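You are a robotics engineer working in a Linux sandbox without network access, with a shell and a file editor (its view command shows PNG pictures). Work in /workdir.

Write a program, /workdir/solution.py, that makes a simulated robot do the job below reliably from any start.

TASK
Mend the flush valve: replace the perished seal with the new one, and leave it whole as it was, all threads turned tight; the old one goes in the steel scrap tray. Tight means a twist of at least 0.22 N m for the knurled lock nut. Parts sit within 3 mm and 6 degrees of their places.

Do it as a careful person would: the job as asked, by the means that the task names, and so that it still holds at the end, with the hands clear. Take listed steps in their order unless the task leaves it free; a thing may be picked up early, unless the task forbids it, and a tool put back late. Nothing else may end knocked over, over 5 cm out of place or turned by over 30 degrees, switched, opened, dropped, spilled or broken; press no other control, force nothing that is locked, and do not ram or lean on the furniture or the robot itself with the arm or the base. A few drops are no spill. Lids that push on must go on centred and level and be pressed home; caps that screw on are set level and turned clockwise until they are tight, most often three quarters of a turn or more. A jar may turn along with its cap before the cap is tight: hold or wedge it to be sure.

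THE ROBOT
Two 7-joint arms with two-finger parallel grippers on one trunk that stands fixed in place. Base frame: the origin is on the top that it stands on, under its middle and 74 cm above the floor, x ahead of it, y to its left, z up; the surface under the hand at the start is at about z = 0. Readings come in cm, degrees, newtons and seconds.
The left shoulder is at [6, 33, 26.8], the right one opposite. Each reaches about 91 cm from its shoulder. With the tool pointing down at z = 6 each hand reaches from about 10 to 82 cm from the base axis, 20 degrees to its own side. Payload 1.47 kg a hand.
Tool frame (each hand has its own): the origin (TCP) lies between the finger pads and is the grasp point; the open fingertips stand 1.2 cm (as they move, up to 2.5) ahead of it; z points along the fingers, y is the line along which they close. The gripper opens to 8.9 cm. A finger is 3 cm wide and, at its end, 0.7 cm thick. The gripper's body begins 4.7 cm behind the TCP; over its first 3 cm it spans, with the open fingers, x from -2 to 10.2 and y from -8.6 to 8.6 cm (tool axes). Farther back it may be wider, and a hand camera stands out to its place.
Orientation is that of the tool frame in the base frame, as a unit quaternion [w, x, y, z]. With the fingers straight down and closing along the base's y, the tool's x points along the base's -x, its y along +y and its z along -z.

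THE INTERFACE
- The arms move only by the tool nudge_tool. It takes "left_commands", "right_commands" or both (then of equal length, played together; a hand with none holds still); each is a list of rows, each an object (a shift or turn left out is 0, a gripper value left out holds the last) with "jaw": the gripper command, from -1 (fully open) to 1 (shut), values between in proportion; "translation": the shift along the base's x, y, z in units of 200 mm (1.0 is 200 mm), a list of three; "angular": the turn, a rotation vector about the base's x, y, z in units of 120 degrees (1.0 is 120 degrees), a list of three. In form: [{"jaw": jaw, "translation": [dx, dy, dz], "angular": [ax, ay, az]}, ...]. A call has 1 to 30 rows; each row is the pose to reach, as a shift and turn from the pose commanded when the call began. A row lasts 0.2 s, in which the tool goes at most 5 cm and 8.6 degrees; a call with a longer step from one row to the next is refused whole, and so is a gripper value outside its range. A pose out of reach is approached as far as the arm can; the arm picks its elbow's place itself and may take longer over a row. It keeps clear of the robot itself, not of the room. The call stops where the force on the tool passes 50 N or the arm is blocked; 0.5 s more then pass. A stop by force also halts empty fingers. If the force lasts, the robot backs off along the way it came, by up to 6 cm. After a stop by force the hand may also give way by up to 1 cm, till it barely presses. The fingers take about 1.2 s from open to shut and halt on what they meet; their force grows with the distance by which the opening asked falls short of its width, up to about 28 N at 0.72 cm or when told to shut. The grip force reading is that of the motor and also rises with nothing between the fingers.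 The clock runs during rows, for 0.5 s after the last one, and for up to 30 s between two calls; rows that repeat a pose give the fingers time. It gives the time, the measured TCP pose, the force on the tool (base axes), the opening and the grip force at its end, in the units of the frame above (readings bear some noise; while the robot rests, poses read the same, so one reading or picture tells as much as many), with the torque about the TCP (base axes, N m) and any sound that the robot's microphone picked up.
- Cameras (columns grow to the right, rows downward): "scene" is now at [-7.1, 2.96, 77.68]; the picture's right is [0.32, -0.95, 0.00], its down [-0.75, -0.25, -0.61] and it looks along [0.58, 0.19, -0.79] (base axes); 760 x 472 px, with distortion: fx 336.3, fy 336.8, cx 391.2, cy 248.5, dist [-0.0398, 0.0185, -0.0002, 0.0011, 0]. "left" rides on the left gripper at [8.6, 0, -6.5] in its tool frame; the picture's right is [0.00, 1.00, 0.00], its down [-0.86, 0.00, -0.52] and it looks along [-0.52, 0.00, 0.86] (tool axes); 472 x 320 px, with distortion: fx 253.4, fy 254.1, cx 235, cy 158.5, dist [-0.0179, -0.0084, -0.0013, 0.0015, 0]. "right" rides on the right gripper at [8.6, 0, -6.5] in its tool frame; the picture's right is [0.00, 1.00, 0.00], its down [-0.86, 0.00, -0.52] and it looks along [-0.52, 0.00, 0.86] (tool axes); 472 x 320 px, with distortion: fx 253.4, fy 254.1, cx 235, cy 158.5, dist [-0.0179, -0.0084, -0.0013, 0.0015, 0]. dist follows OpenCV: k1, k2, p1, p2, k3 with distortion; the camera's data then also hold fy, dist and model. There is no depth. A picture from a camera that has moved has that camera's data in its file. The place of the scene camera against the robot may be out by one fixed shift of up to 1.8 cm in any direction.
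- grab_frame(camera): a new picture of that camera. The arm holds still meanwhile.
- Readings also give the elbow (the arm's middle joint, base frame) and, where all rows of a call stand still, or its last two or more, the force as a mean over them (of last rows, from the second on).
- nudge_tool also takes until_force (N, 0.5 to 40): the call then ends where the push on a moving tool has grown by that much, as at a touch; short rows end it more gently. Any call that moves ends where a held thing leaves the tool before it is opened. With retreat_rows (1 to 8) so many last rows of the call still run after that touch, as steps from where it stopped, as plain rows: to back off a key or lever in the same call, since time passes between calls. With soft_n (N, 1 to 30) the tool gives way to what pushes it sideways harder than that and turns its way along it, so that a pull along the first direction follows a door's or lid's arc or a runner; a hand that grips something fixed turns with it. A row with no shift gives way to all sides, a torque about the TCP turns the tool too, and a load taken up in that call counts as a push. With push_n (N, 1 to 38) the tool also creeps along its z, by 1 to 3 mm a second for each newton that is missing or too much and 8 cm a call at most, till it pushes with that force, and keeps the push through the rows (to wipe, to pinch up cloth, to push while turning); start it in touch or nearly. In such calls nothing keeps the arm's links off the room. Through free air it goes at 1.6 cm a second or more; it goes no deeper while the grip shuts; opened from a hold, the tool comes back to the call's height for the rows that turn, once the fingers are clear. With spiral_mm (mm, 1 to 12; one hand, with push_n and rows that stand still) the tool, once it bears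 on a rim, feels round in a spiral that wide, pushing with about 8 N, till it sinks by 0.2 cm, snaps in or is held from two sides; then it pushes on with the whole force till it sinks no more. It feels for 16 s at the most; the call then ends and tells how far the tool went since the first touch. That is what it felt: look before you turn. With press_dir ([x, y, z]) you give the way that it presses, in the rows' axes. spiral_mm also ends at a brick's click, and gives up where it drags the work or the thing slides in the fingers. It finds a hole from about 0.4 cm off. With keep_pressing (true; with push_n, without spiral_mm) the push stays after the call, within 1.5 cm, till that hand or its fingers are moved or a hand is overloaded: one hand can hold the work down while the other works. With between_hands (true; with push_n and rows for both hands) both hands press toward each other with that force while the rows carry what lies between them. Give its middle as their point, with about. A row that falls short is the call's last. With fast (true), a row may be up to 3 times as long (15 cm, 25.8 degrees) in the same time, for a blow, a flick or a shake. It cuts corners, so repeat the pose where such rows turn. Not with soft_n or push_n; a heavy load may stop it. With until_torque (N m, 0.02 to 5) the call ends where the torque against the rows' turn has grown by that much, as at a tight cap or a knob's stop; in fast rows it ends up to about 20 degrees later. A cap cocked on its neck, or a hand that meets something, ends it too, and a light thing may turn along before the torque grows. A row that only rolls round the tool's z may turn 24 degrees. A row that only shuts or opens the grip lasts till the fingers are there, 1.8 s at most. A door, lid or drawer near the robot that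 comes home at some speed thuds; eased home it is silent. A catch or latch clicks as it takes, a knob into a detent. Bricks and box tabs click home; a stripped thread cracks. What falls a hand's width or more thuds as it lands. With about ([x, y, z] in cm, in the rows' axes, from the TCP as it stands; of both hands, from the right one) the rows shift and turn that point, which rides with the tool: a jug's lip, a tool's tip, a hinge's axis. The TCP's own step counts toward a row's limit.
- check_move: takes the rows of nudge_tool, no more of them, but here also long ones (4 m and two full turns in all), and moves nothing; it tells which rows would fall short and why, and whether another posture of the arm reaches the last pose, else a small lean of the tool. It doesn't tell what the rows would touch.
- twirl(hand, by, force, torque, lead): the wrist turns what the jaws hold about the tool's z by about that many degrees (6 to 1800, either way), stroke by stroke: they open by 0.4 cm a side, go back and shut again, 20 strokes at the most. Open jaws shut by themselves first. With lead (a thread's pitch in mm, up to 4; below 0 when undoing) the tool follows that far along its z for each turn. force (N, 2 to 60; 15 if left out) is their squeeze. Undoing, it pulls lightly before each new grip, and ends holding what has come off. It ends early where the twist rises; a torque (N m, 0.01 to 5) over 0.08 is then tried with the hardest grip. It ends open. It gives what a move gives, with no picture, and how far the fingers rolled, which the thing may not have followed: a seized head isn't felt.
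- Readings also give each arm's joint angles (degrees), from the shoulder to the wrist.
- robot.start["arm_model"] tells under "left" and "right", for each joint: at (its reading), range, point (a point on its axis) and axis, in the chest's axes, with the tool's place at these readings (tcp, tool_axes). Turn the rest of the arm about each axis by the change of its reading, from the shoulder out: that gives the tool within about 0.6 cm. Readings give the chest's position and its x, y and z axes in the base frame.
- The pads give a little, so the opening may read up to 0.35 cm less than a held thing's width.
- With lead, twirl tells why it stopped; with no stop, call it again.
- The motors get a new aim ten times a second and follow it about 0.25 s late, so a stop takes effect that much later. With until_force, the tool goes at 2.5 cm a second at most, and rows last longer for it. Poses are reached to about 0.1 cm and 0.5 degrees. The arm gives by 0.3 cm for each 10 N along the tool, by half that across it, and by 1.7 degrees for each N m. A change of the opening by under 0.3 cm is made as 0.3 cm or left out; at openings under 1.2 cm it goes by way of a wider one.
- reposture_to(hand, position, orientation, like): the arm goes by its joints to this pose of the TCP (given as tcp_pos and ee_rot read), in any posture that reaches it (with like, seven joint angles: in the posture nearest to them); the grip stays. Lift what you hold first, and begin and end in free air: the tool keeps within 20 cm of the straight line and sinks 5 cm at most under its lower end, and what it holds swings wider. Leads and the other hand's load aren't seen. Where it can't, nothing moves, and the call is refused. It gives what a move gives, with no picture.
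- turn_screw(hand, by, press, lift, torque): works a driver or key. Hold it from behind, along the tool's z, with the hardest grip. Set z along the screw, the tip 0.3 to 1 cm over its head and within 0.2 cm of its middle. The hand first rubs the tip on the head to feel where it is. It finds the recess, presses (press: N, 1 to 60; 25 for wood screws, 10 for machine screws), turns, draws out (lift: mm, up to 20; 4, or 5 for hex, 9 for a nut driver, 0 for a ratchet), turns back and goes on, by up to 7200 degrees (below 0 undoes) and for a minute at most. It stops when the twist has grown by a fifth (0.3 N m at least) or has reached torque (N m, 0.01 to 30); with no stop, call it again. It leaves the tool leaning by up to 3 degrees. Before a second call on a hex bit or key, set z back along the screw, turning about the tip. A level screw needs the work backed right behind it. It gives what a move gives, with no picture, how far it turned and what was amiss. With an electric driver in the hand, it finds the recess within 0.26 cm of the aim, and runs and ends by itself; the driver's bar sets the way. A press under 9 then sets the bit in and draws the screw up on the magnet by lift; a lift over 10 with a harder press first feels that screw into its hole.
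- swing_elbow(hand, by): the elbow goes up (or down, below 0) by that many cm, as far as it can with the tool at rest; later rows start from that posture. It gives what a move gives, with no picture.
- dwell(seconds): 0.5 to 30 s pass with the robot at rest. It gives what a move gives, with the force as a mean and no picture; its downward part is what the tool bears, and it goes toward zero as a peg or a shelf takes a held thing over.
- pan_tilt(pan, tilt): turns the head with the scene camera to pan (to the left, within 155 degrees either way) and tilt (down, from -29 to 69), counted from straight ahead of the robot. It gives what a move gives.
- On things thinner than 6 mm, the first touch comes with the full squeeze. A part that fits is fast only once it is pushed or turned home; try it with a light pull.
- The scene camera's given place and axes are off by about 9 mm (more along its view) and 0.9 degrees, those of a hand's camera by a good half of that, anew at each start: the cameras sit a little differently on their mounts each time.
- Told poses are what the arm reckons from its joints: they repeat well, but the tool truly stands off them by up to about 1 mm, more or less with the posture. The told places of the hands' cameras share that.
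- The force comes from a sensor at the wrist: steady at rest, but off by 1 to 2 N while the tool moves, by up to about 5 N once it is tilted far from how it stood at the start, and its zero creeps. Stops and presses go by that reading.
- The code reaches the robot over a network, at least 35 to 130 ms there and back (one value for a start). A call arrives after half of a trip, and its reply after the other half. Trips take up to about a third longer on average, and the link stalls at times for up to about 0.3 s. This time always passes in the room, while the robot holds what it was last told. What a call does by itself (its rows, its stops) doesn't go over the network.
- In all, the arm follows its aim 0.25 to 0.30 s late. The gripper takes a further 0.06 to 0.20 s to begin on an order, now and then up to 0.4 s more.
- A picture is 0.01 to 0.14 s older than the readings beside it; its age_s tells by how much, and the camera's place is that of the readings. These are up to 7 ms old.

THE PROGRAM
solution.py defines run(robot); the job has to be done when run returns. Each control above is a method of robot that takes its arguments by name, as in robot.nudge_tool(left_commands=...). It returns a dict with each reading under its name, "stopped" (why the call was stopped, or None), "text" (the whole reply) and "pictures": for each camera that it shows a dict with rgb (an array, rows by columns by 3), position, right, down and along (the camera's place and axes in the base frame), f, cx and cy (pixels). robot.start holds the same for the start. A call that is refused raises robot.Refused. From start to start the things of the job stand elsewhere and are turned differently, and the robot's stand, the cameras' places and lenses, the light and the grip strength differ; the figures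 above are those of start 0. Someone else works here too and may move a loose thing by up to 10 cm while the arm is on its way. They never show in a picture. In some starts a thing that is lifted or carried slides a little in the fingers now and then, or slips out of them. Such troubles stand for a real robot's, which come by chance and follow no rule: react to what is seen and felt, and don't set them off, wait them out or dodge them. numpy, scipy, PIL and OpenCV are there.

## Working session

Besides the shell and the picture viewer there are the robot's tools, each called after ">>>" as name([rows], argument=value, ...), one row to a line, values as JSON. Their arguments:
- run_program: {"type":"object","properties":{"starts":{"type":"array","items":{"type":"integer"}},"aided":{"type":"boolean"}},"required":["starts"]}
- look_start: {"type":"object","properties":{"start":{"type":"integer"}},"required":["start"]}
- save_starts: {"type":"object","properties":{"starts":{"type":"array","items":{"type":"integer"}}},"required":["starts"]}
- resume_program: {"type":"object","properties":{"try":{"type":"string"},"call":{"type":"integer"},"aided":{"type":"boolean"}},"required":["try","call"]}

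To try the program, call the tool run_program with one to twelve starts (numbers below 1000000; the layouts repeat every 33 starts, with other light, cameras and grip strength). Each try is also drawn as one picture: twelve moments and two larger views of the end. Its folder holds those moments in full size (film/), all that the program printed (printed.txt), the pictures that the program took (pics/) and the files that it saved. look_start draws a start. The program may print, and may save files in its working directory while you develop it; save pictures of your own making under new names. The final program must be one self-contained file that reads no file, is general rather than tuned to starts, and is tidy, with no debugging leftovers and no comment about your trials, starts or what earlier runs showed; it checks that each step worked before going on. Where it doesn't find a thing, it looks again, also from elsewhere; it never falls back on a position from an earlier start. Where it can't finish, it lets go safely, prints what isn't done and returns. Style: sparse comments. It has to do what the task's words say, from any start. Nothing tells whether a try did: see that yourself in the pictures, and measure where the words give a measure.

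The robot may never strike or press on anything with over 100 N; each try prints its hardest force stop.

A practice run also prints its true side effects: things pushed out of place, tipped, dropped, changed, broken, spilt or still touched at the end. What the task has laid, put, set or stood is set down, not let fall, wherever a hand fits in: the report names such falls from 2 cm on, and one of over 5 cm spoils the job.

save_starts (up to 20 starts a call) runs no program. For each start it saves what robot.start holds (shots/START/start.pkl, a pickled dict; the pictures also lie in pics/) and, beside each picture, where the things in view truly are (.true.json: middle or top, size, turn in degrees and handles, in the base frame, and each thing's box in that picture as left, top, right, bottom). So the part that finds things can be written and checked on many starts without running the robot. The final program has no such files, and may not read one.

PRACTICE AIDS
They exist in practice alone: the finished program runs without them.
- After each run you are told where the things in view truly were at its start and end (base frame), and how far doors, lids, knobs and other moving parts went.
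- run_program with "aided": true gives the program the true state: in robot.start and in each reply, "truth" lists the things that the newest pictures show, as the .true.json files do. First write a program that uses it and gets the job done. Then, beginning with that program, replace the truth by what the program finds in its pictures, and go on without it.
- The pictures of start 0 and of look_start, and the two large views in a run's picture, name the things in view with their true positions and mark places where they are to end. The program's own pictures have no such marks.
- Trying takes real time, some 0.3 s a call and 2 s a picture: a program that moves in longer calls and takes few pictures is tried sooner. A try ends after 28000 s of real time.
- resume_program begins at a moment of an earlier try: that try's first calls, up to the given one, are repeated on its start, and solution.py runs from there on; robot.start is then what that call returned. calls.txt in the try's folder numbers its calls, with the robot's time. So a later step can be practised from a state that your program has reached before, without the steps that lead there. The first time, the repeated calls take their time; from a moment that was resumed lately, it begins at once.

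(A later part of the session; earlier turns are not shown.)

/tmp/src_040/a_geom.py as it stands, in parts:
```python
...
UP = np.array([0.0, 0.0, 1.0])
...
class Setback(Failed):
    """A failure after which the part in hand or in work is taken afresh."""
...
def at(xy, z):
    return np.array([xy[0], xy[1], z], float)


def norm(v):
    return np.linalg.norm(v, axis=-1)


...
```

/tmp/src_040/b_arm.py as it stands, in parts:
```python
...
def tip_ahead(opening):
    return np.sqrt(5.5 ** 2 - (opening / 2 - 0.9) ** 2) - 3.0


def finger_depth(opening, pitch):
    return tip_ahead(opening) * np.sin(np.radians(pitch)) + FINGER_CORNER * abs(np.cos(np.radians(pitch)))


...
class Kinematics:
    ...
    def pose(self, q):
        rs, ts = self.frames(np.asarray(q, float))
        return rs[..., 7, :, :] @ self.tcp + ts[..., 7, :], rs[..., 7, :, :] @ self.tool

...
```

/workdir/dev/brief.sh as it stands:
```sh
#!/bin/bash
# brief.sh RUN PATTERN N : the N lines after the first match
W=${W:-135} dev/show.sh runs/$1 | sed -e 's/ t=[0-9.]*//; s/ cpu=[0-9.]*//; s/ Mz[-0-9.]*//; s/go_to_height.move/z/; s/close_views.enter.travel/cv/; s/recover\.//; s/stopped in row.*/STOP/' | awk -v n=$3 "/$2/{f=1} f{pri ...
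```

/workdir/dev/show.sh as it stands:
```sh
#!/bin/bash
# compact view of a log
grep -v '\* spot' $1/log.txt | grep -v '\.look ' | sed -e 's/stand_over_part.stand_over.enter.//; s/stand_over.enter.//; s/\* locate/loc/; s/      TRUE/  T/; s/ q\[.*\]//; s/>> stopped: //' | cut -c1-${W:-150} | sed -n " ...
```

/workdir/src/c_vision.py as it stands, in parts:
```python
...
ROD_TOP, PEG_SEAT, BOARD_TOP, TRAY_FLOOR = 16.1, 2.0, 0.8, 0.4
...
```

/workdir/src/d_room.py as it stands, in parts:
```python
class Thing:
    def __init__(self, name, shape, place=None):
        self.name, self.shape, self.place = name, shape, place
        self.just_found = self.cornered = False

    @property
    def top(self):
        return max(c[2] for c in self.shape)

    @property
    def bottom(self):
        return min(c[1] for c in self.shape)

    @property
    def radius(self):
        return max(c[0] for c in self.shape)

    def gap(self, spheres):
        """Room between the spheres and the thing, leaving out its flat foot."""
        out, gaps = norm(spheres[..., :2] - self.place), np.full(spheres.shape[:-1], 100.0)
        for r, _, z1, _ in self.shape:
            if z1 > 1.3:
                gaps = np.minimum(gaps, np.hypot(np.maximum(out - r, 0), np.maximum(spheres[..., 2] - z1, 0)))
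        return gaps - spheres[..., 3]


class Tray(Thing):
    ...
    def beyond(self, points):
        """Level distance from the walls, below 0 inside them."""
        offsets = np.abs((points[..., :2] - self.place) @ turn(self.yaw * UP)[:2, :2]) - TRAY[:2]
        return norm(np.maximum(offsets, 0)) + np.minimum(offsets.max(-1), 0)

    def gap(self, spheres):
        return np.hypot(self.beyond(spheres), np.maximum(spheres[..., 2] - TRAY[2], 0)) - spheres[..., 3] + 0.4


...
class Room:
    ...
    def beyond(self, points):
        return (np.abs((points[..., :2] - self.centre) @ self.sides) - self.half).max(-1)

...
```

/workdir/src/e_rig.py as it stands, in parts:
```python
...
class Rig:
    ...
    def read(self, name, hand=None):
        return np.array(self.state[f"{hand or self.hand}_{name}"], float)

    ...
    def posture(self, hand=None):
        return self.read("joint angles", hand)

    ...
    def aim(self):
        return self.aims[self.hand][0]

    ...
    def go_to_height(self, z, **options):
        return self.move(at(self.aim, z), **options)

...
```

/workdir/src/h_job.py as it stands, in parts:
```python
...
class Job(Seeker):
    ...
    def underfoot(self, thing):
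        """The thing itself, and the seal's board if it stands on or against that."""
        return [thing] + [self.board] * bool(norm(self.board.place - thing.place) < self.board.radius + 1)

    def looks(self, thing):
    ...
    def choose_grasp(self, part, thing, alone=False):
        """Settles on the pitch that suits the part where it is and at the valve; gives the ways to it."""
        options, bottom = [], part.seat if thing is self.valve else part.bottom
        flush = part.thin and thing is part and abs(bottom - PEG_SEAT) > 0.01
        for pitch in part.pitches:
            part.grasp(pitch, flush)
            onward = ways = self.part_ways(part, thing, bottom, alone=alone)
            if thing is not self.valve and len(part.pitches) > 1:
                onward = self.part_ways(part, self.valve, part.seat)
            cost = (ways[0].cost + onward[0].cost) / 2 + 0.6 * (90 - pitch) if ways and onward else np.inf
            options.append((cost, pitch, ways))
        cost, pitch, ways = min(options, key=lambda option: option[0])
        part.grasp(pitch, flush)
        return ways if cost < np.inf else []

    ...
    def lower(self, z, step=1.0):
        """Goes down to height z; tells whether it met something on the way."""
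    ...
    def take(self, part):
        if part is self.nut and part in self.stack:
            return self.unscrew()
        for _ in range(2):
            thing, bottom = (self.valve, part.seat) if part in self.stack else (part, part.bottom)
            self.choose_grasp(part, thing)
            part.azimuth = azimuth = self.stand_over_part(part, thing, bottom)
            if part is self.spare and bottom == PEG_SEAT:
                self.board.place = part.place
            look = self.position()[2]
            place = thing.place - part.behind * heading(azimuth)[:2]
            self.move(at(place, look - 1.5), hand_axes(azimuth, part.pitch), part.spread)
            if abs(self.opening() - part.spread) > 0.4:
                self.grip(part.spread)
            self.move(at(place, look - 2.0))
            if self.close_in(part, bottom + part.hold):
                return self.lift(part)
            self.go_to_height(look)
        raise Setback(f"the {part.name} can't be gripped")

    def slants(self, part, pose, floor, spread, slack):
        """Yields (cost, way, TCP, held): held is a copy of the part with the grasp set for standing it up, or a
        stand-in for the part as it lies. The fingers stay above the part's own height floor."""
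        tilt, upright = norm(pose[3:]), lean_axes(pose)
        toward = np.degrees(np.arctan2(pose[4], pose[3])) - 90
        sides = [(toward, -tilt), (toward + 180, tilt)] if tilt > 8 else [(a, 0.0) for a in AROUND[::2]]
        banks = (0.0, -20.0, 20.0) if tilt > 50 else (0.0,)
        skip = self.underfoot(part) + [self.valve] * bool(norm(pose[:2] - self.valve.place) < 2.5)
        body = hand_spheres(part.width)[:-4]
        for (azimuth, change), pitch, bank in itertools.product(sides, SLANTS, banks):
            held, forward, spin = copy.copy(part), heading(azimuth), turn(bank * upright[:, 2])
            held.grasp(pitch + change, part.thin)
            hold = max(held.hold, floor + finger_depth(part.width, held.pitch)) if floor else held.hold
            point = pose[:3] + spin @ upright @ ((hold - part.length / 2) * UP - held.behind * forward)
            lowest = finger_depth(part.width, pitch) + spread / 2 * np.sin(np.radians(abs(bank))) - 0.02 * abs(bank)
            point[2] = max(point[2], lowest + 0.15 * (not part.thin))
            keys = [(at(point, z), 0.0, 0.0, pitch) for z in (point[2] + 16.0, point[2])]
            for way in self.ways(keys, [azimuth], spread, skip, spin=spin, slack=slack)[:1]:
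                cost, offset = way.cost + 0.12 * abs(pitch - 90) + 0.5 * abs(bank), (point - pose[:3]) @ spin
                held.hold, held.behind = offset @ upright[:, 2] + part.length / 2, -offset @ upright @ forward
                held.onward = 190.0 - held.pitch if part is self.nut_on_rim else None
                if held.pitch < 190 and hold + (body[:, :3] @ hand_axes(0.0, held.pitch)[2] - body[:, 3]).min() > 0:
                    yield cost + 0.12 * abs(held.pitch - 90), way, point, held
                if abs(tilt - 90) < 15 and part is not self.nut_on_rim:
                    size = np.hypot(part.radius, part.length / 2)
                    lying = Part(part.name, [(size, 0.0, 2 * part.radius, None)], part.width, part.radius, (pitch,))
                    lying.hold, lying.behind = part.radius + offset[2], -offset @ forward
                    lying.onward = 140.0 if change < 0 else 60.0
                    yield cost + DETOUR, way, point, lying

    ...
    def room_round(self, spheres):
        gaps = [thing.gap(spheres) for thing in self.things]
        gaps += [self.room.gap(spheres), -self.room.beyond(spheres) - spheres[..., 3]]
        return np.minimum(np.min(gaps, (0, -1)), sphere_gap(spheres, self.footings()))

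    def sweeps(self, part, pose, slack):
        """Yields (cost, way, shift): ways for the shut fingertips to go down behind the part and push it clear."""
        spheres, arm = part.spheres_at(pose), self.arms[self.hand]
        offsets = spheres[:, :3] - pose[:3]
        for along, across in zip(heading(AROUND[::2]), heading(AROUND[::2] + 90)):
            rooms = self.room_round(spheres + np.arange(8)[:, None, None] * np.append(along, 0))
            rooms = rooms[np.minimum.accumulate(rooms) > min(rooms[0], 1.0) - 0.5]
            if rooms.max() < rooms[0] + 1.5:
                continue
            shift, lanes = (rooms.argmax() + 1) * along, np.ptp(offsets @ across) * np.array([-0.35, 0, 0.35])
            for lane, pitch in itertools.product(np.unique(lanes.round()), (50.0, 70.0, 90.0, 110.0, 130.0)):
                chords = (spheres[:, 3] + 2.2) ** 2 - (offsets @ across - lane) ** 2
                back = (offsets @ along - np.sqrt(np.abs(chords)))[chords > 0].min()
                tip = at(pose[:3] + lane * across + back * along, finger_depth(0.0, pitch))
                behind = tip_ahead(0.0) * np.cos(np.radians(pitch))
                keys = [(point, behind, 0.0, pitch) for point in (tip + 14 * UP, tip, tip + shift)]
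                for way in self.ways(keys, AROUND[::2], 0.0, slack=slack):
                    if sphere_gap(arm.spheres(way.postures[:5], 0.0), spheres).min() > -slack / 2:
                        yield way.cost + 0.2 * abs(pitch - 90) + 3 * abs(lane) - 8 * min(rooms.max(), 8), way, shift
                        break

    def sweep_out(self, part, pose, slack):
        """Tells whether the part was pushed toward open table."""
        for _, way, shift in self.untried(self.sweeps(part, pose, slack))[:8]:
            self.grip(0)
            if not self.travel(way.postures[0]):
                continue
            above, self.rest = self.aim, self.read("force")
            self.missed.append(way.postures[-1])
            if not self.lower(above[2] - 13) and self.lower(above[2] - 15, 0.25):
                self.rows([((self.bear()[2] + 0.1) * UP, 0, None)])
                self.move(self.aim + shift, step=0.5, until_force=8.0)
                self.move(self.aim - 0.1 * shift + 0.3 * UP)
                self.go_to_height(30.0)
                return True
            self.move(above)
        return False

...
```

```bash
cd /workdir && W=170 dev/brief.sh 043_start79 "^142 " 90 | grep -v "hunt.cv\|sightings"; echo ......; W=170 dev/brief.sh 043_start79 "^309 " 110 | grep -v "hunt.cv\|sightings"
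```

```text
142 set_aside.travel R p[18.49 -58.53 22.06] az69 F[-0.1 0.2 -0.4] w3.33
  T nut[18.6, -58.5, 20.2]/-161.0/tilt3
    ! INJECTED DROP lock nut
143 set_aside.travel R p[18.06 -62.01 21.05] az62 F[-0.1 -0.3 -0.3] w0.00
  T nut[18.5, -61.9, 0.8]/-164.0
144 grip R p[18.06 -62.01 21.05] az62 F[0.0 -0.1 -0.3] w5.35
145 z R p[18.09 -61.99 29.98] az62 F[-0.1 0.1 -0.4] w5.35
146 grip R p[18.10 -62.00 29.98] az62 F[-0.1 0.3 -0.3] w8.86
147 hunt.scout.travel R p[27.17 -64.60 38.00] az90 F[0.5 0.0 0.0] w8.86
    * fit_part (1.03, [18.6, -61.97, 0.8, 0.0, 0.0], -0.8)
155 pick_up.sweep_out.grip R p[18.94 -61.97 11.59] az-120 F[0.0 0.1 -0.4] w0.00
156 pick_up.sweep_out.travel R p[18.19 -58.78 16.77] az-120 F[-0.4 -0.2 -0.7] w0.00
157 pick_up.sweep_out.lower.z R p[18.15 -58.80 3.78] az-120 F[-0.4 -0.1 -0.3] w0.00
158 pick_up.sweep_out.lower.z R p[18.15 -58.82 2.79] az-120 F[-0.2 0.2 0.0] w0.00 >> STOP
159 pick_up.sweep_out.lower.z R p[18.15 -58.83 2.79] az-120 F[-0.3 0.1 0.2] w0.00 >> STOP
160 pick_up.sweep_out R p[18.13 -58.81 2.88] az-120 F[0.1 0.3 -0.3] w0.00
161 pick_up.sweep_out.move R p[18.15 -66.81 2.91] az-120 F[-0.4 0.2 0.1] w0.00
  T nut[19.2, -69.4, 0.8]/-139.0
162 pick_up.sweep_out.move R p[18.20 -65.98 3.17] az-120 F[0.3 -0.2 -0.1] w0.00
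163 pick_up.sweep_out.z R p[18.16 -65.92 30.00] az-120 F[0.1 -0.2 -0.6] w0.00
    * sweep_out (True, 0.0)
164 grip R p[18.18 -65.97 30.01] az-120 F[0.0 -0.5 -0.6] w5.25
165 z R p[18.18 -65.97 30.01] az-120 F[-0.2 -0.7 -0.6] w5.25
166 grip R p[18.18 -65.97 30.00] az-120 F[-0.2 -0.5 -0.6] w8.86
167 hunt.scout.travel R p[27.15 -64.55 38.01] az-90 F[-0.1 0.2 -0.2] w8.86
    * fit_part (1.0, [19.19, -69.45, 0.8, 0.0, 0.0], -0.8)
175 pick_up.grasp_aslant.travel R p[19.20 -69.42 18.65] az150 F[-0.2 0.4 -0.2] w8.86
176 pick_up.grasp_aslant.grip R p[19.17 -69.44 18.71] az150 F[-0.1 0.4 -0.5] w4.72
177 pick_up.grasp_aslant.z R p[19.17 -69.44 18.70] az150 F[-0.2 0.2 -0.5] w4.72
178 pick_up.grasp_aslant.close_in.lower.z R p[19.19 -69.47 3.71] az150 F[0.2 -0.1 -0.8] w4.72
179 pick_up.grasp_aslant.close_in.lower.z R p[19.18 -69.47 2.67] az150 F[0.1 -0.1 -0.3] w4.72
180 pick_up.grasp_aslant.close_in.shut_on.grip R p[19.18 -69.46 2.67] az150 F[0.0 0.0 0.1] w3.29
  T nut[19.2, -69.5, 0.8]/-139.0
181 pick_up.grasp_aslant.lift.z R p[19.18 -69.42 18.68] az150 F[0.3 0.1 -0.9] w3.29
  T nut[19.2, -69.4, 16.8]/-139.0
    * grasp_aslant (True, 0.9)
182 set_aside.travel R p[19.08 -68.39 19.20] az135 F[-0.1 -0.3 0.2] w0.00 >> heard: thud | stopped (right hand): the held thing left the tool; the
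  T nut[18.6, -68.8, 0.8]/-141.0
183 grip R p[19.07 -68.38 19.18] az135 F[-0.2 0.2 -0.5] w5.28
184 z R p[18.99 -68.36 29.98] az135 F[0.5 0.1 -0.7] w5.28
185 grip R p[18.99 -68.36 29.98] az135 F[0.5 -0.2 -0.7] w8.89
186 hunt.scout.travel R p[27.13 -64.56 38.05] az135 F[-0.2 0.2 -0.2] w8.89
    * fit_part (1.03, [18.63, -68.87, 0.8, 0.0, 0.0], -0.8)
193 pick_up.grasp_aslant.travel R p[18.65 -68.89 18.75] az60 F[-0.1 0.1 -0.6] w8.89
194 pick_up.grasp_aslant.grip R p[18.66 -68.88 18.73] az60 F[0.0 0.4 -0.3] w5.88
195 pick_up.grasp_aslant.z R p[18.63 -68.88 10.13] az60 F[0.3 0.6 -0.1] w5.88
196 pick_up.grasp_aslant.close_in.lower.z R p[18.65 -68.89 3.67] az60 F[0.0 0.2 -0.1] w5.88
197 pick_up.grasp_aslant.close_in.lower.z R p[18.64 -68.88 2.66] az60 F[0.1 0.6 0.0] w5.88
198 pick_up.grasp_aslant.close_in.shut_on.grip R p[18.63 -68.88 2.67] az60 F[0.3 0.6 0.3] w3.29
  T nut[18.7, -68.8, 0.8]/-140.0
199 pick_up.grasp_aslant.lift.z R p[18.58 -68.79 11.81] az60 F[0.3 0.7 -0.3] w0.00 >> STOP
  T nut[18.7, -68.5, 0.8]/-135.0
200 grip R p[18.56 -68.77 11.81] az60 F[0.1 0.1 -0.2] w5.25
201 z R p[18.60 -68.70 29.98] az60 F[0.0 0.2 -0.5] w5.25
202 grip R p[18.60 -68.73 30.03] az60 F[0.0 0.3 -0.5] w8.86
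203 hunt.scout.travel R p[13.40 -70.27 37.96] az45 F[0.0 0.4 -0.6] w8.86
    * fit_part (1.03, [18.78, -68.53, 0.8, 0.0, 0.0], -0.8)
209 pick_up.grasp_aslant.travel R p[18.76 -68.54 18.73] az150 F[0.1 0.3 -0.3] w8.86
210 pick_up.grasp_aslant.grip R p[18.76 -68.53 18.73] az150 F[0.0 0.0 -0.3] w5.84
211 pick_up.grasp_aslant.z R p[18.80 -68.59 10.09] az150 F[0.0 0.5 0.1] w5.84
212 pick_up.grasp_aslant.close_in.lower.z R p[18.73 -68.47 3.65] az150 F[-0.5 0.2 0.3] w5.84
213 pick_up.grasp_aslant.close_in.lower.z R p[18.74 -68.54 2.75] az150 F[0.0 0.0 -0.3] w5.84
214 pick_up.grasp_aslant.close_in.shut_on.grip R p[18.74 -68.54 2.74] az150 F[-0.1 0.1 0.3] w3.25
215 pick_up.grasp_aslant.lift.z R p[18.72 -68.45 18.69] az150 F[0.3 0.1 -0.4] w3.25
  T nut[18.7, -68.4, 16.8]/-135.0
    * grasp_aslant (True, 0.0)
216 set_aside.travel R p[18.04 -62.94 20.56] az60 F[0.1 -0.5 -0.1] w3.25
  T nut[18.1, -62.9, 18.6]/135.0
217 set_aside.touch_down.z R p[17.98 -62.99 5.94] az60 F[-0.4 0.1 -0.1] w3.25
  T nut[18.0, -63.0, 4.0]/135.0
218 set_aside.touch_down.lower.z R p[17.99 -62.92 2.71] az60 F[-0.3 0.7 0.1] w3.25 >> STOP
  T nut[18.0, -62.9, 0.8]/135.0
    * touch_down (0.01, 'pitch', 90.0, 'hold', 2.7)
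......
309 take.close_in.shut_on.grip R p[4.73 -51.01 3.71] az75 F[-0.1 0.0 -0.1] w4.58
  T new[5.0, -50.1, 2.3]/-115.0
310 take.lift.z R p[4.76 -51.00 19.56] az75 F[0.0 0.0 -0.7] w4.58
  T new[5.0, -50.1, 18.1]/-115.0
    ! INJECTED DROP new seal
311 refit.travel R p[7.73 -50.80 20.19] az75 F[-0.2 -0.2 -1.0] w0.00
  T new[8.4, -49.0, 1.1]/-102.0
312 grip R p[7.73 -50.80 20.18] az75 F[-0.1 -0.2 -0.7] w5.98
313 z R p[7.74 -50.78 29.97] az75 F[0.0 0.3 -0.3] w5.98
314 grip R p[7.74 -50.78 29.96] az75 F[-0.1 0.2 -0.3] w8.89
315 hunt.scout.travel R p[12.20 -56.17 37.99] az90 F[-0.6 0.6 -0.2] w8.89
    * fit_part (1.07, [8.49, -49.08, 1.05, 0.0, 0.0], -0.25)
321 pick_up.sweep_out.grip R p[8.86 -49.18 21.39] az-150 F[-0.1 0.1 -0.7] w0.00
322 pick_up.sweep_out.travel R p[9.17 -54.05 16.77] az150 F[0.2 0.7 -0.2] w0.00
323 pick_up.sweep_out.lower.z R p[9.16 -54.02 3.82] az150 F[0.3 0.2 -0.3] w0.00
324 pick_up.sweep_out.lower.z R p[9.16 -54.05 3.39] az150 F[0.1 0.4 0.8] w0.00 >> STOP
  T new[8.4, -49.0, 1.0]/-102.0
325 pick_up.sweep_out.lower.z R p[9.18 -54.06 3.38] az150 F[0.4 0.4 0.1] w0.00 >> STOP
326 pick_up.sweep_out R p[9.18 -54.03 3.49] az150 F[-0.1 0.4 -0.6] w0.00
  T new[8.4, -49.0, 1.1]/-102.0
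327 pick_up.sweep_out.move R p[9.25 -48.10 3.62] az150 F[-0.6 -0.9 3.3] w0.00
  T new[8.3, -45.1, 1.0]/-99.0 board[4.8, -46.4, 1.4]/-112.0
328 pick_up.sweep_out.move R p[9.19 -48.66 3.78] az150 F[-0.3 0.6 -0.7] w0.00
  T new[8.3, -45.1, 1.1]/-99.0
329 pick_up.sweep_out.z R p[9.20 -48.60 30.03] az150 F[0.2 0.3 0.3] w0.00
    * sweep_out (True, 0.0)
330 grip R p[9.21 -48.61 30.02] az150 F[0.0 0.5 -0.1] w5.98
331 z R p[9.21 -48.61 30.02] az150 F[0.0 0.4 -0.2] w5.98
332 grip R p[9.21 -48.61 30.01] az150 F[0.0 0.3 -0.2] w8.89
333 hunt.scout.travel R p[22.97 -49.95 37.99] az135 F[-0.6 0.1 -0.2] w8.89
    * fit_part (0.96, [8.34, -45.21, 0.92, -0.41, 1.21], -0.25)
365 pick_up.grasp_aslant.travel R p[8.37 -45.55 19.39] az90 F[0.2 0.1 -0.6] w8.89
366 pick_up.grasp_aslant.grip R p[8.37 -45.55 19.39] az90 F[0.1 0.4 -0.5] w5.39
367 pick_up.grasp_aslant.z R p[8.37 -45.55 19.39] az90 F[0.1 0.3 -0.5] w5.39
368 pick_up.grasp_aslant.close_in.lower.z R p[8.33 -45.49 4.66] az90 F[0.2 -0.7 0.6] w5.39 >> STOP
  T new[8.3, -45.1, 1.0]/-99.0
369 grip R p[8.33 -45.48 4.65] az90 F[-0.1 -0.4 -0.9] w5.98
  T new[8.3, -45.1, 1.1]/-99.0
370 z R p[8.40 -45.46 29.98] az90 F[0.1 -0.1 -0.7] w5.98
371 grip R p[8.40 -45.47 29.98] az90 F[-0.3 -0.2 -0.6] w8.89
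372 hunt.scout.travel R p[-0.24 -56.14 38.00] az90 F[-0.1 -0.2 -1.1] w8.89
    * fit_part (1.07, [8.36, -45.27, 1.05, 0.0, 0.0], -0.25)
380 pick_up.grasp_aslant.travel R p[12.99 -47.76 43.25] az65 F[0.3 -0.1 -0.8] w8.89
381 pick_up.grasp_aslant.travel R p[8.32 -44.89 19.53] az90 F[-0.3 0.2 -0.3] w8.89
382 pick_up.grasp_aslant.grip R p[8.34 -44.87 19.48] az90 F[-0.1 0.4 -0.5] w6.61
383 pick_up.grasp_aslant.z R p[8.39 -44.86 12.26] az90 F[0.2 0.1 -0.8] w6.61
384 pick_up.grasp_aslant.close_in.lower.z R p[8.37 -44.85 4.49] az90 F[-0.3 0.1 -0.2] w6.61
385 pick_up.grasp_aslant.close_in.lower.z R p[8.38 -44.86 4.40] az90 F[-0.2 -0.1 0.2] w6.61 >> STOP
  T new[8.3, -45.1, 1.0]/-99.0
386 pick_up.grasp_aslant.close_in.lower.z R p[8.38 -44.86 4.40] az90 F[-0.1 -0.1 0.3] w6.61 >> STOP
387 z R p[8.37 -44.83 29.99] az90 F[-0.1 -0.1 -0.8] w6.61
  T new[8.3, -45.1, 1.1]/-99.0
388 grip R p[8.37 -44.83 29.98] az90 F[0.0 0.0 -0.8] w8.89
389 hunt.scout.travel R p[-0.22 -56.20 38.03] az90 F[-0.3 0.1 -0.5] w8.89
    * fit_part (1.07, [8.37, -45.2, 1.05, 0.0, 0.0], -0.25)
397 pick_up.grasp_aslant.travel R p[12.06 -40.80 13.20] az129 F[0.0 0.2 -0.7] w8.89
398 pick_up.grasp_aslant.travel R p[8.24 -45.37 19.55] az-120 F[-0.2 -0.2 -0.5] w8.89
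399 pick_up.grasp_aslant.grip R p[8.24 -45.36 19.54] az-120 F[-0.2 -0.3 -0.7] w6.61
400 pick_up.grasp_aslant.z R p[8.25 -45.40 12.24] az-120 F[0.1 -0.3 -0.5] w6.61
401 pick_up.grasp_aslant.close_in.lower.z R p[8.27 -45.37 4.53] az-120 F[-0.2 -0.4 -0.3] w6.61
402 pick_up.grasp_aslant.close_in.lower.z R p[8.26 -45.40 3.26] az-120 F[0.4 -0.6 0.2] w6.61 >> STOP
  T new[8.3, -45.1, 1.0]/-99.0
403 pick_up.grasp_aslant.close_in R p[8.24 -45.39 3.56] az-120 F[0.0 -0.4 -0.8] w6.61
  T new[8.3, -45.1, 1.1]/-99.0
404 pick_up.grasp_aslant.close_in.shut_on.grip R p[8.24 -45.42 3.60] az-120 F[0.3 -0.4 0.2] w4.30
  T new[8.4, -45.2, 1.0]/-99.0 board[4.9, -46.4, 1.4]/-112.0
405 pick_up.grasp_aslant.lift.z R p[8.22 -45.36 19.55] az-120 F[-0.2 0.0 -1.4] w4.30
  T new[8.4, -45.1, 17.0]/-99.0
```

```bash
cd /workdir && python3 - <<'E'
def edit(p,pairs):
    s=open(p).read()
    for a,b in pairs:
        assert s.count(a)==1,(a,s.count(a))
        s=s.replace(a,b)
    open(p,'w').write(s)
edit('src/d_room.py',[
('''    def gap(self, spheres):
        """Room between the spheres and the thing, leaving out its flat foot."""''','''    def gap(self, spheres, above=1.3):
        """Room between the spheres and the thing, leaving out a foot that doesn't reach above that height."""'''),
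("            if z1 > 1.3:","            if z1 > above:"),
('''    def gap(self, spheres):
        return np.hypot(self.beyond(spheres)''','''    def gap(self, spheres, above=None):
        return np.hypot(self.beyond(spheres)'''),
])
edit('src/h_job.py',[
('''        """The thing itself, and the seal's board if it stands on or against that."""
        return [thing] + [self.board] * bool(norm(self.board.place - thing.place) < self.board.radius + 1)
''','''        """The thing itself, and the seal's board if it sits on the peg of that."""
        return [thing] + [self.board] * bool(norm(self.board.place - thing.place) < 2.5)
'''),
("        skip = self.underfoot(part) + [self.valve] * bool(norm(pose[:2] - self.valve.place) < 2.5)\n",
 "        skip = self.underfoot(part) + [self.valve] * bool(norm(pose[:2] - self.valve.place) < 2.5)\n        skip += [self.board] * bool(slack)\n"),
("gaps = [thing.gap(spheres) for thing in self.things]","gaps = [thing.gap(spheres, 0.0) for thing in self.things]"),
('''                tip = at(pose[:3] + lane * across + back * along, finger_depth(0.0, pitch))
                behind = tip_ahead(0.0) * np.cos(np.radians(pitch))
                keys = [(point, behind, 0.0, pitch) for point in (tip + 14 * UP, tip, tip + shift)]
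''','''                tip = at(pose[:3] + lane * across + back * along, 0.0)
                if self.room_round(np.linspace([*tip, 1.0], [*(tip + shift), 1.0], 5)) < -slack:
                    continue
                behind, depth = tip_ahead(0.0) * np.cos(np.radians(pitch)), finger_depth(0.0, pitch)
                keys = [(point + depth * UP, behind, 0.0, pitch) for point in (tip + 14 * UP, tip, tip + shift)]
'''),
("if not self.lower(above[2] - 13) and self.lower(above[2] - 15, 0.25):","if not self.lower(above[2] - 13) and self.lower(above[2] - 15, 0.25) and self.aim[2] < above[2] - 13.6:"),
('''            self.go_to_height(look)
        raise Setback(f"the {part.name} can't be gripped")
''','''            self.missed.append(self.posture())
            self.go_to_height(look)
        part.cornered = True
        raise Setback(f"the {part.name} can't be gripped")
'''),
])
E
dev/build.sh dev/log.py; awk 'length>120' src/*.py; for s in 70 75 81 83 85; do echo == $s; W=150 dev/show.sh runs/043_start$s | grep -n "sweep_out.move\|\* sweep_out\|\* grasp_aslant" -A1 | grep -v "^--\|sweep_out.z\| grip\|set_aside" | cut -c1-140 | sed -e 's/ t=[0-9.]*//; s/recover.pick_up.//; s/ Mz.*//' | head -40; done
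```

```text
2256 solution.py
== 70
270:186 sweep_out.move R p[-4.80 -16.63 2.95] az60 F[-0.1 -0.4 -0.2]
271-  T tube[-3.1, -14.5, 1.9]/-107.0/tilt93
272:187 sweep_out.move R p[-5.13 -16.80 3.20] az60 F[0.3 -0.4 -0.4]
273-188 sweep_out.go_to_height.move R p[-5.07 -16.84 29.96] az60 F[0.2 -0.6 -0.6]
274:    * sweep_out (True, 0.0)
275-189 recover.grip R p[-5.08 -16.83 29.99] az60 F[0.3 -0.3 -0.3]
293:    * grasp_aslant (True, 0.9)
420:316 sweep_out.move R p[10.85 -47.77 3.81] az-150 F[-1.1 -1.5 3.1]
421-  T new[13.2, -45.8, 1.0]/-142.0 board[15.9, -48.2, 1.4]/-123.0
422:317 sweep_out.move R p[10.48 -48.35 4.02] az-150 F[-0.1 0.3 0.0]
423-  T new[13.2, -45.7, 1.1]/-142.0
425:    * sweep_out (True, 0.0)
426-319 recover.grip R p[10.47 -48.36 30.01] az-150 F[0.1 0.0 0.1]
447:    * grasp_aslant (True, 0.9)
== 75
157:112 sweep_out.move L p[69.31 18.99 2.57] az-150 F[0.8 -0.2 -0.9]
158-  T hous[64.1, 15.3, 2.9]/-100.0/tilt90
159:113 sweep_out.move L p[69.59 19.21 2.89] az-150 F[1.0 -0.4 -0.7]
160-114 sweep_out.go_to_height.move L p[69.56 19.18 30.06] az-150 F[0.6 -0.2 -0.6]
161:    * sweep_out (True, 0.0)
162-115 recover.grip L p[69.54 19.18 29.98] az-150 F[1.0 0.1 -1.1]
179:    * grasp_aslant (True, 0.9)
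218:162 sweep_out.move L p[22.67 7.29 2.53] az-90 F[0.4 -0.7 -0.8]
219-  T tube[22.5, 10.9, 1.9]/-82.0/tilt93
220:163 sweep_out.move L p[23.31 6.94 2.88] az-90 F[0.4 -0.6 -0.8]
221-164 sweep_out.go_to_height.move L p[23.29 6.92 30.04] az-90 F[0.4 -0.5 -1.0]
222:    * sweep_out (True, 0.0)
223-165 recover.grip L p[23.32 6.92 30.04] az-90 F[0.2 -0.5 -1.0]
240:    * grasp_aslant (True, 0.9)
307:229 sweep_out.move L p[45.55 25.82 2.95] az-60 F[0.5 -1.2 -1.1]
308-  T new[46.7, 28.8, 0.3]/-31.0/tilt180
309:230 sweep_out.move L p[45.62 25.47 3.25] az-60 F[0.4 -0.9 -1.5]
310-231 sweep_out.go_to_height.move L p[45.56 25.44 29.95] az-60 F[0.6 -1.4 -1.3]
311:    * sweep_out (True, 0.0)
312-232 recover.grip L p[45.60 25.47 29.99] az-60 F[0.4 -0.9 -1.4]
330:    * grasp_aslant (True, 0.9)
== 81
249:    * sweep_out (False, 0.0)
250-167 cpu=10.1 grasp_aslant.travel R p[25.21 -34.33 24.48] az30 F[-0.1 -0.2 -0.3]
259:    * grasp_aslant (True, 0.9)
300:206 sweep_out.move R p[22.40 -14.76 2.95] az-120 F[-0.4 0.0 -0.5]
301-  T old[25.2, -15.7, 0.3]/-167.0
302:207 sweep_out.move R p[21.68 -15.17 3.19] az-120 F[0.0 -0.2 -0.3]
303-  T old[25.2, -15.8, 0.3]/-167.0
305:    * sweep_out (True, 0.0)
306-209 recover.grip R p[21.62 -15.17 29.98] az-120 F[0.0 -0.2 -0.2]
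326:    * grasp_aslant (True, 0.9)
382:    * sweep_out (False, 0.0)
383-271 cpu=4.1 grasp_aslant.travel R p[13.77 -51.20 20.54] az90 F[-0.4 0.1 -0.7]
392:    * grasp_aslant (True, 0.9)
520:    * grasp_aslant (True, 0.0)
557:    * grasp_aslant (True, 0.0)
== 83
262:191 sweep_out.move R p[16.80 -14.48 2.89] az-150 F[-0.1 0.5 0.0]
263-  T tube[20.1, -16.0, 2.1]/-43.0/tilt92
264:192 sweep_out.move R p[16.39 -13.78 3.16] az-150 F[0.0 0.9 0.0]
265-  T tube[19.9, -15.9, 2.0]/-43.0/tilt92
267:    * sweep_out (True, 0.0)
268-194 recover.grip R p[16.42 -13.79 29.96] az-150 F[-0.1 0.5 -0.1]
284:    * grasp_aslant (True, 0.9)
== 85
224:156 sweep_out.move R p[23.39 -14.00 2.97] az-90 F[-0.8 -0.1 -0.6]
225-  T nut[25.4, -16.8, 0.8]/-154.0/tilt180
226:157 sweep_out.move R p[22.53 -13.98 3.32] az-90 F[-0.5 -0.1 -0.8]
227-158 sweep_out.go_to_height.move R p[22.53 -14.01 30.00] az-90 F[-0.5 -0.4 -0.9]
228:    * sweep_out (True, 0.0)
229-159 recover.grip R p[22.55 -13.99 29.99] az-90 F[-0.6 -0.3 -0.7]
249:    * grasp_aslant (True, 0.9)
306:222 sweep_out.move R p[25.24 -39.09 2.92] az-120 F[0.0 1.0 0.1]
307-  T tube[24.5, -35.2, 4.5]/-138.0
308:223 sweep_out.move R p[25.49 -39.52 3.26] az-120 F[-0.3 1.2 0.0]
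309-224 sweep_out.go_to_height.move R p[25.46 -39.55 30.03] az-120 F[0.2 1.1 0.2]
310:    * sweep_out (True, 0.0)
311-225 recover.grip R p[25.47 -39.55 30.03] az-120 F[-0.1 1.2 -0.1]
329:    * grasp_aslant (True, 0.9)
368:273 sweep_out.move R p[12.02 -0.36 3.05] az180 F[-0.8 -0.1 -0.6]
369-  T old[11.2, -3.2, 0.3]/92.0/tilt180
370:274 sweep_out.move R p[12.00 0.33 3.29] az180 F[-0.7 0.0 -0.7]
371-275 sweep_out.go_to_height.move R p[12.01 0.30 29.92] az-180 F[-0.8 -0.3 -0.7]
372:    * sweep_out (True, 0.0)
373-276 recover.grip R p[11.99 0.30 29.91] az180 F[-0.7 -0.1 -0.8]
392:    * grasp_aslant (True, 0.9)
558:    * grasp_aslant (True, 0.0)
590:    * grasp_aslant (True, 0.0)
```

```bash
cd /workdir && python3 - <<'E'
def edit(p,pairs):
    s=open(p).read()
    for a,b in pairs:
        assert s.count(a)==1,(a,s.count(a))
        s=s.replace(a,b)
    open(p,'w').write(s)
edit('src/d_room.py',[
('''    def gap(self, spheres, above=1.3):''','''    @property
    def on_peg(self):
        return abs(self.bottom - PEG_SEAT) < 0.01

    def gap(self, spheres, above=1.3):'''),
])
edit('src/h_job.py',[
('''        """The thing itself, and the seal's board if it sits on the peg of that."""
        return [thing] + [self.board] * bool(norm(self.board.place - thing.place) < 2.5)
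''','''        return [thing, self.board] if thing.on_peg else [thing]
'''),
("flush = part.thin and thing is part and abs(bottom - PEG_SEAT) > 0.01","flush = part.thin and thing is part and not part.on_peg"),
("            if part is self.spare and bottom == PEG_SEAT:\n","            if thing.on_peg:\n"),
])
E
sed -i "s#^FORCE = .*#FORCE = False#; s#^DROP = .*#DROP = {'lock':0.4,'housing':0.5,'overflow':0.6,'new':0.6,'perished':0.4,'most':2,'seed':11}#" dev/log.py; dev/build.sh dev/log.py; grep -n "on_peg\|underfoot" src/*.py; cat dev/m2.py | head -40
```

```text
2259 solution.py
src/d_room.py:21:    def on_peg(self):
src/h_job.py:42:    def underfoot(self, thing):
src/h_job.py:43:        return [thing, self.board] if thing.on_peg else [thing]
src/h_job.py:54:        skip, ways = self.underfoot(thing), []
src/h_job.py:92:        flush = part.thin and thing is part and not part.on_peg
src/h_job.py:337:            if thing.on_peg:
src/h_job.py:359:        skip = self.underfoot(part) + [self.valve] * bool(norm(pose[:2] - self.valve.place) < 2.5)
import os; os.environ['OMP_NUM_THREADS']=os.environ['OPENBLAS_NUM_THREADS']='1'
exec(open('/workdir/dev/mock.py').read())
exec(open('/workdir/dev/log.py').read())
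Job.outline_in_tray = lambda *a: 1.0
import io,contextlib,multiprocessing as mp
cv2.setNumThreads(1)
def one(st):
    os.makedirs(f'/tmp/m/{st}',exist_ok=True); os.chdir(f'/tmp/m/{st}')
    m=Mock(st,*layout(st)); out=io.StringIO()
    with contextlib.redirect_stdout(out): run(m)
    ok=all(norm(m.parts[n].p-at(m.valve,m.parts[n].seat))<.3 for n in('new','tube','hous','nut')) and norm(m.parts['old'].p[:2]-m.tray)<3
    lines=out.getvalue().strip().split('\n')
    return f"{st} {'OK' if ok else 'FAIL'} {m.last[0]} {' | '.join(l for l in lines[-4:] if not l.startswith('The seal is'))} {({k:v for k,v in m.worst.items() if v[0]<2.5 and (k!='table' or v[0]<0.5)})}"
if __name__=='__main__':
    with mp.Pool(2) as p:
        for r in p.imap(one,[int(a) for a in sys.argv[1:]] or STARTS): print(r,flush=True)
```

```bash
cd /workdir && cat dev/build.sh && cat dev/log.py | head -80 && wc -l src/*.py
```

```text
#!/bin/bash
cd /workdir; cat src/[a-z]_*.py "$@" > solution.py; python3 -m py_compile solution.py && wc -l solution.py


import pickle, sys, time, traceback, os
REPLAY = None
DROP = {'lock':0.4,'housing':0.5,'overflow':0.6,'new':0.6,'perished':0.4,'most':2,'seed':11}
UPTO = None
FORCE = False


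class Logger:
    SHORT = {'flush valve base': 'base', 'new seal': 'new', 'overflow tube': 'tube', 'valve housing': 'hous',
             'knurled lock nut': 'nut', 'perished seal': 'old', 'scrap': 'tray', 'seal board': 'board'}

    def __init__(s, robot):
        s.r, s.Refused, s.start = robot, robot.Refused, robot.start
        s.record, s.old, s.truth, s.job = [], [], {}, None
        s.file = open('log.txt', 'w')
        if REPLAY:
            s.start, old = pickle.load(open(REPLAY[0], 'rb'))
            s.old = old[:REPLAY[1]]
        s.state = dict(s.start)
        s.cpu = time.process_time()
        s.note(s.start)

    def say(s, *a):
        print(*a, file=s.file, flush=True)

    def note(s, rep):
        t = rep.get('truth') or []
        if isinstance(t, dict): t = t.get('things', [])
        out = []
        for x in t:
            n = s.SHORT.get(x['name'])
            if n:
                v = (x.get('centre') or x.get('top'), x.get('yaw'), x.get('tilt'))
                if s.truth.get(n) != v: out.append(f'{n}{v[0]}/{v[1]}' + (f'/tilt{v[2]}' if v[2] else ''))
                s.truth[n] = v
        if out: s.say('      TRUE', *out)

    def inject(s, name, kw, names):
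        "practice only: let go of the load in mid-carry"
        j = s.job
        if not DROP or not j or not j.load or name not in ('nudge_tool', 'reposture_to'): return None
        if not hasattr(j, 'drops'):
            j.drops, j.rng = [], np.random.default_rng(int(abs(sum(s.start['right_joint angles']) + s.start['pictures']['scene']['cx']) * 100) + DROP.get('seed', 0))
        part, h = j.load, j.hand
        chance = DROP.get(part.name.split()[0], 0) * (1.0 if name == 'reposture_to' else 0.3)
        where = DROP.get('where', {}).get(part.name.split()[0])
        if 'one' in DROP:
            if not hasattr(j, 'victim'): j.victim = DROP['one'][j.rng.integers(len(DROP['one']))]
            if part.name.split()[0] != j.victim: return None
            chance = 0.45 if 'lift' in names else 0.25 if name == 'reposture_to' else 0.1
        if where: chance = float('.'.join(names).startswith(where))
        if j.drops.count(part.name) >= DROP.get('each', 1) or len(j.drops) >= DROP.get('most', 3) or j.rng.uniform() > chance: return None
        u = j.rng.uniform(0.1, 0.9)
        if name == 'reposture_to':
            q = j.posture() + u * (np.array(kw['like']) - j.posture())
            p, r = j.arms[h].pose(q)
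            try: s.r.reposture_to(hand=h, position=p.tolist(), orientation=to_quat(r), like=q.tolist())
            except s.Refused: return None
        else:
            rows = kw[h + '_commands']
            if 'until_force' in kw or len(rows) < 2 or norm(np.array(rows[-1]['translation'])) < 0.15: return None
            s.r.nudge_tool(**{h + '_commands': rows[:max(1, int(u * len(rows)))]})
        j.drops.append(part.name)
        if FORCE: part.cornered, j.forced = True, 0
        s.r.nudge_tool(**{h + '_commands': [{'jaw': 1 - 2 * (part.width + 1.0) / 8.9}] * 4})
        rep = s.r.nudge_tool(**{h + '_commands': [{'jaw': 1.0}]})
        rep['stopped'] = 'the held thing left the tool'
        s.say('    ! INJECTED DROP', part.name)
        print('! drop', part.name, 'at', len(s.record) + 1, names[0], np.round(rep[h + '_tcp_pos']))
        return rep

    def __getattr__(s, name):
        def call(**kw):
            cpu = time.process_time() - s.cpu
            names = [f.name for f in traceback.extract_stack()[:-1]]
            names = [n for n in names[names.index('mend') + 1 if 'mend' in names else 0:] if n not in ('call', 'rows', 'shift')]
            n = len(s.record)
            try:
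    90 src/a_geom.py
   116 src/b_arm.py
   362 src/c_vision.py
   167 src/d_room.py
   290 src/e_rig.py
   155 src/f_survey.py
   141 src/g_seek.py
   750 src/h_job.py
  2071 total
```

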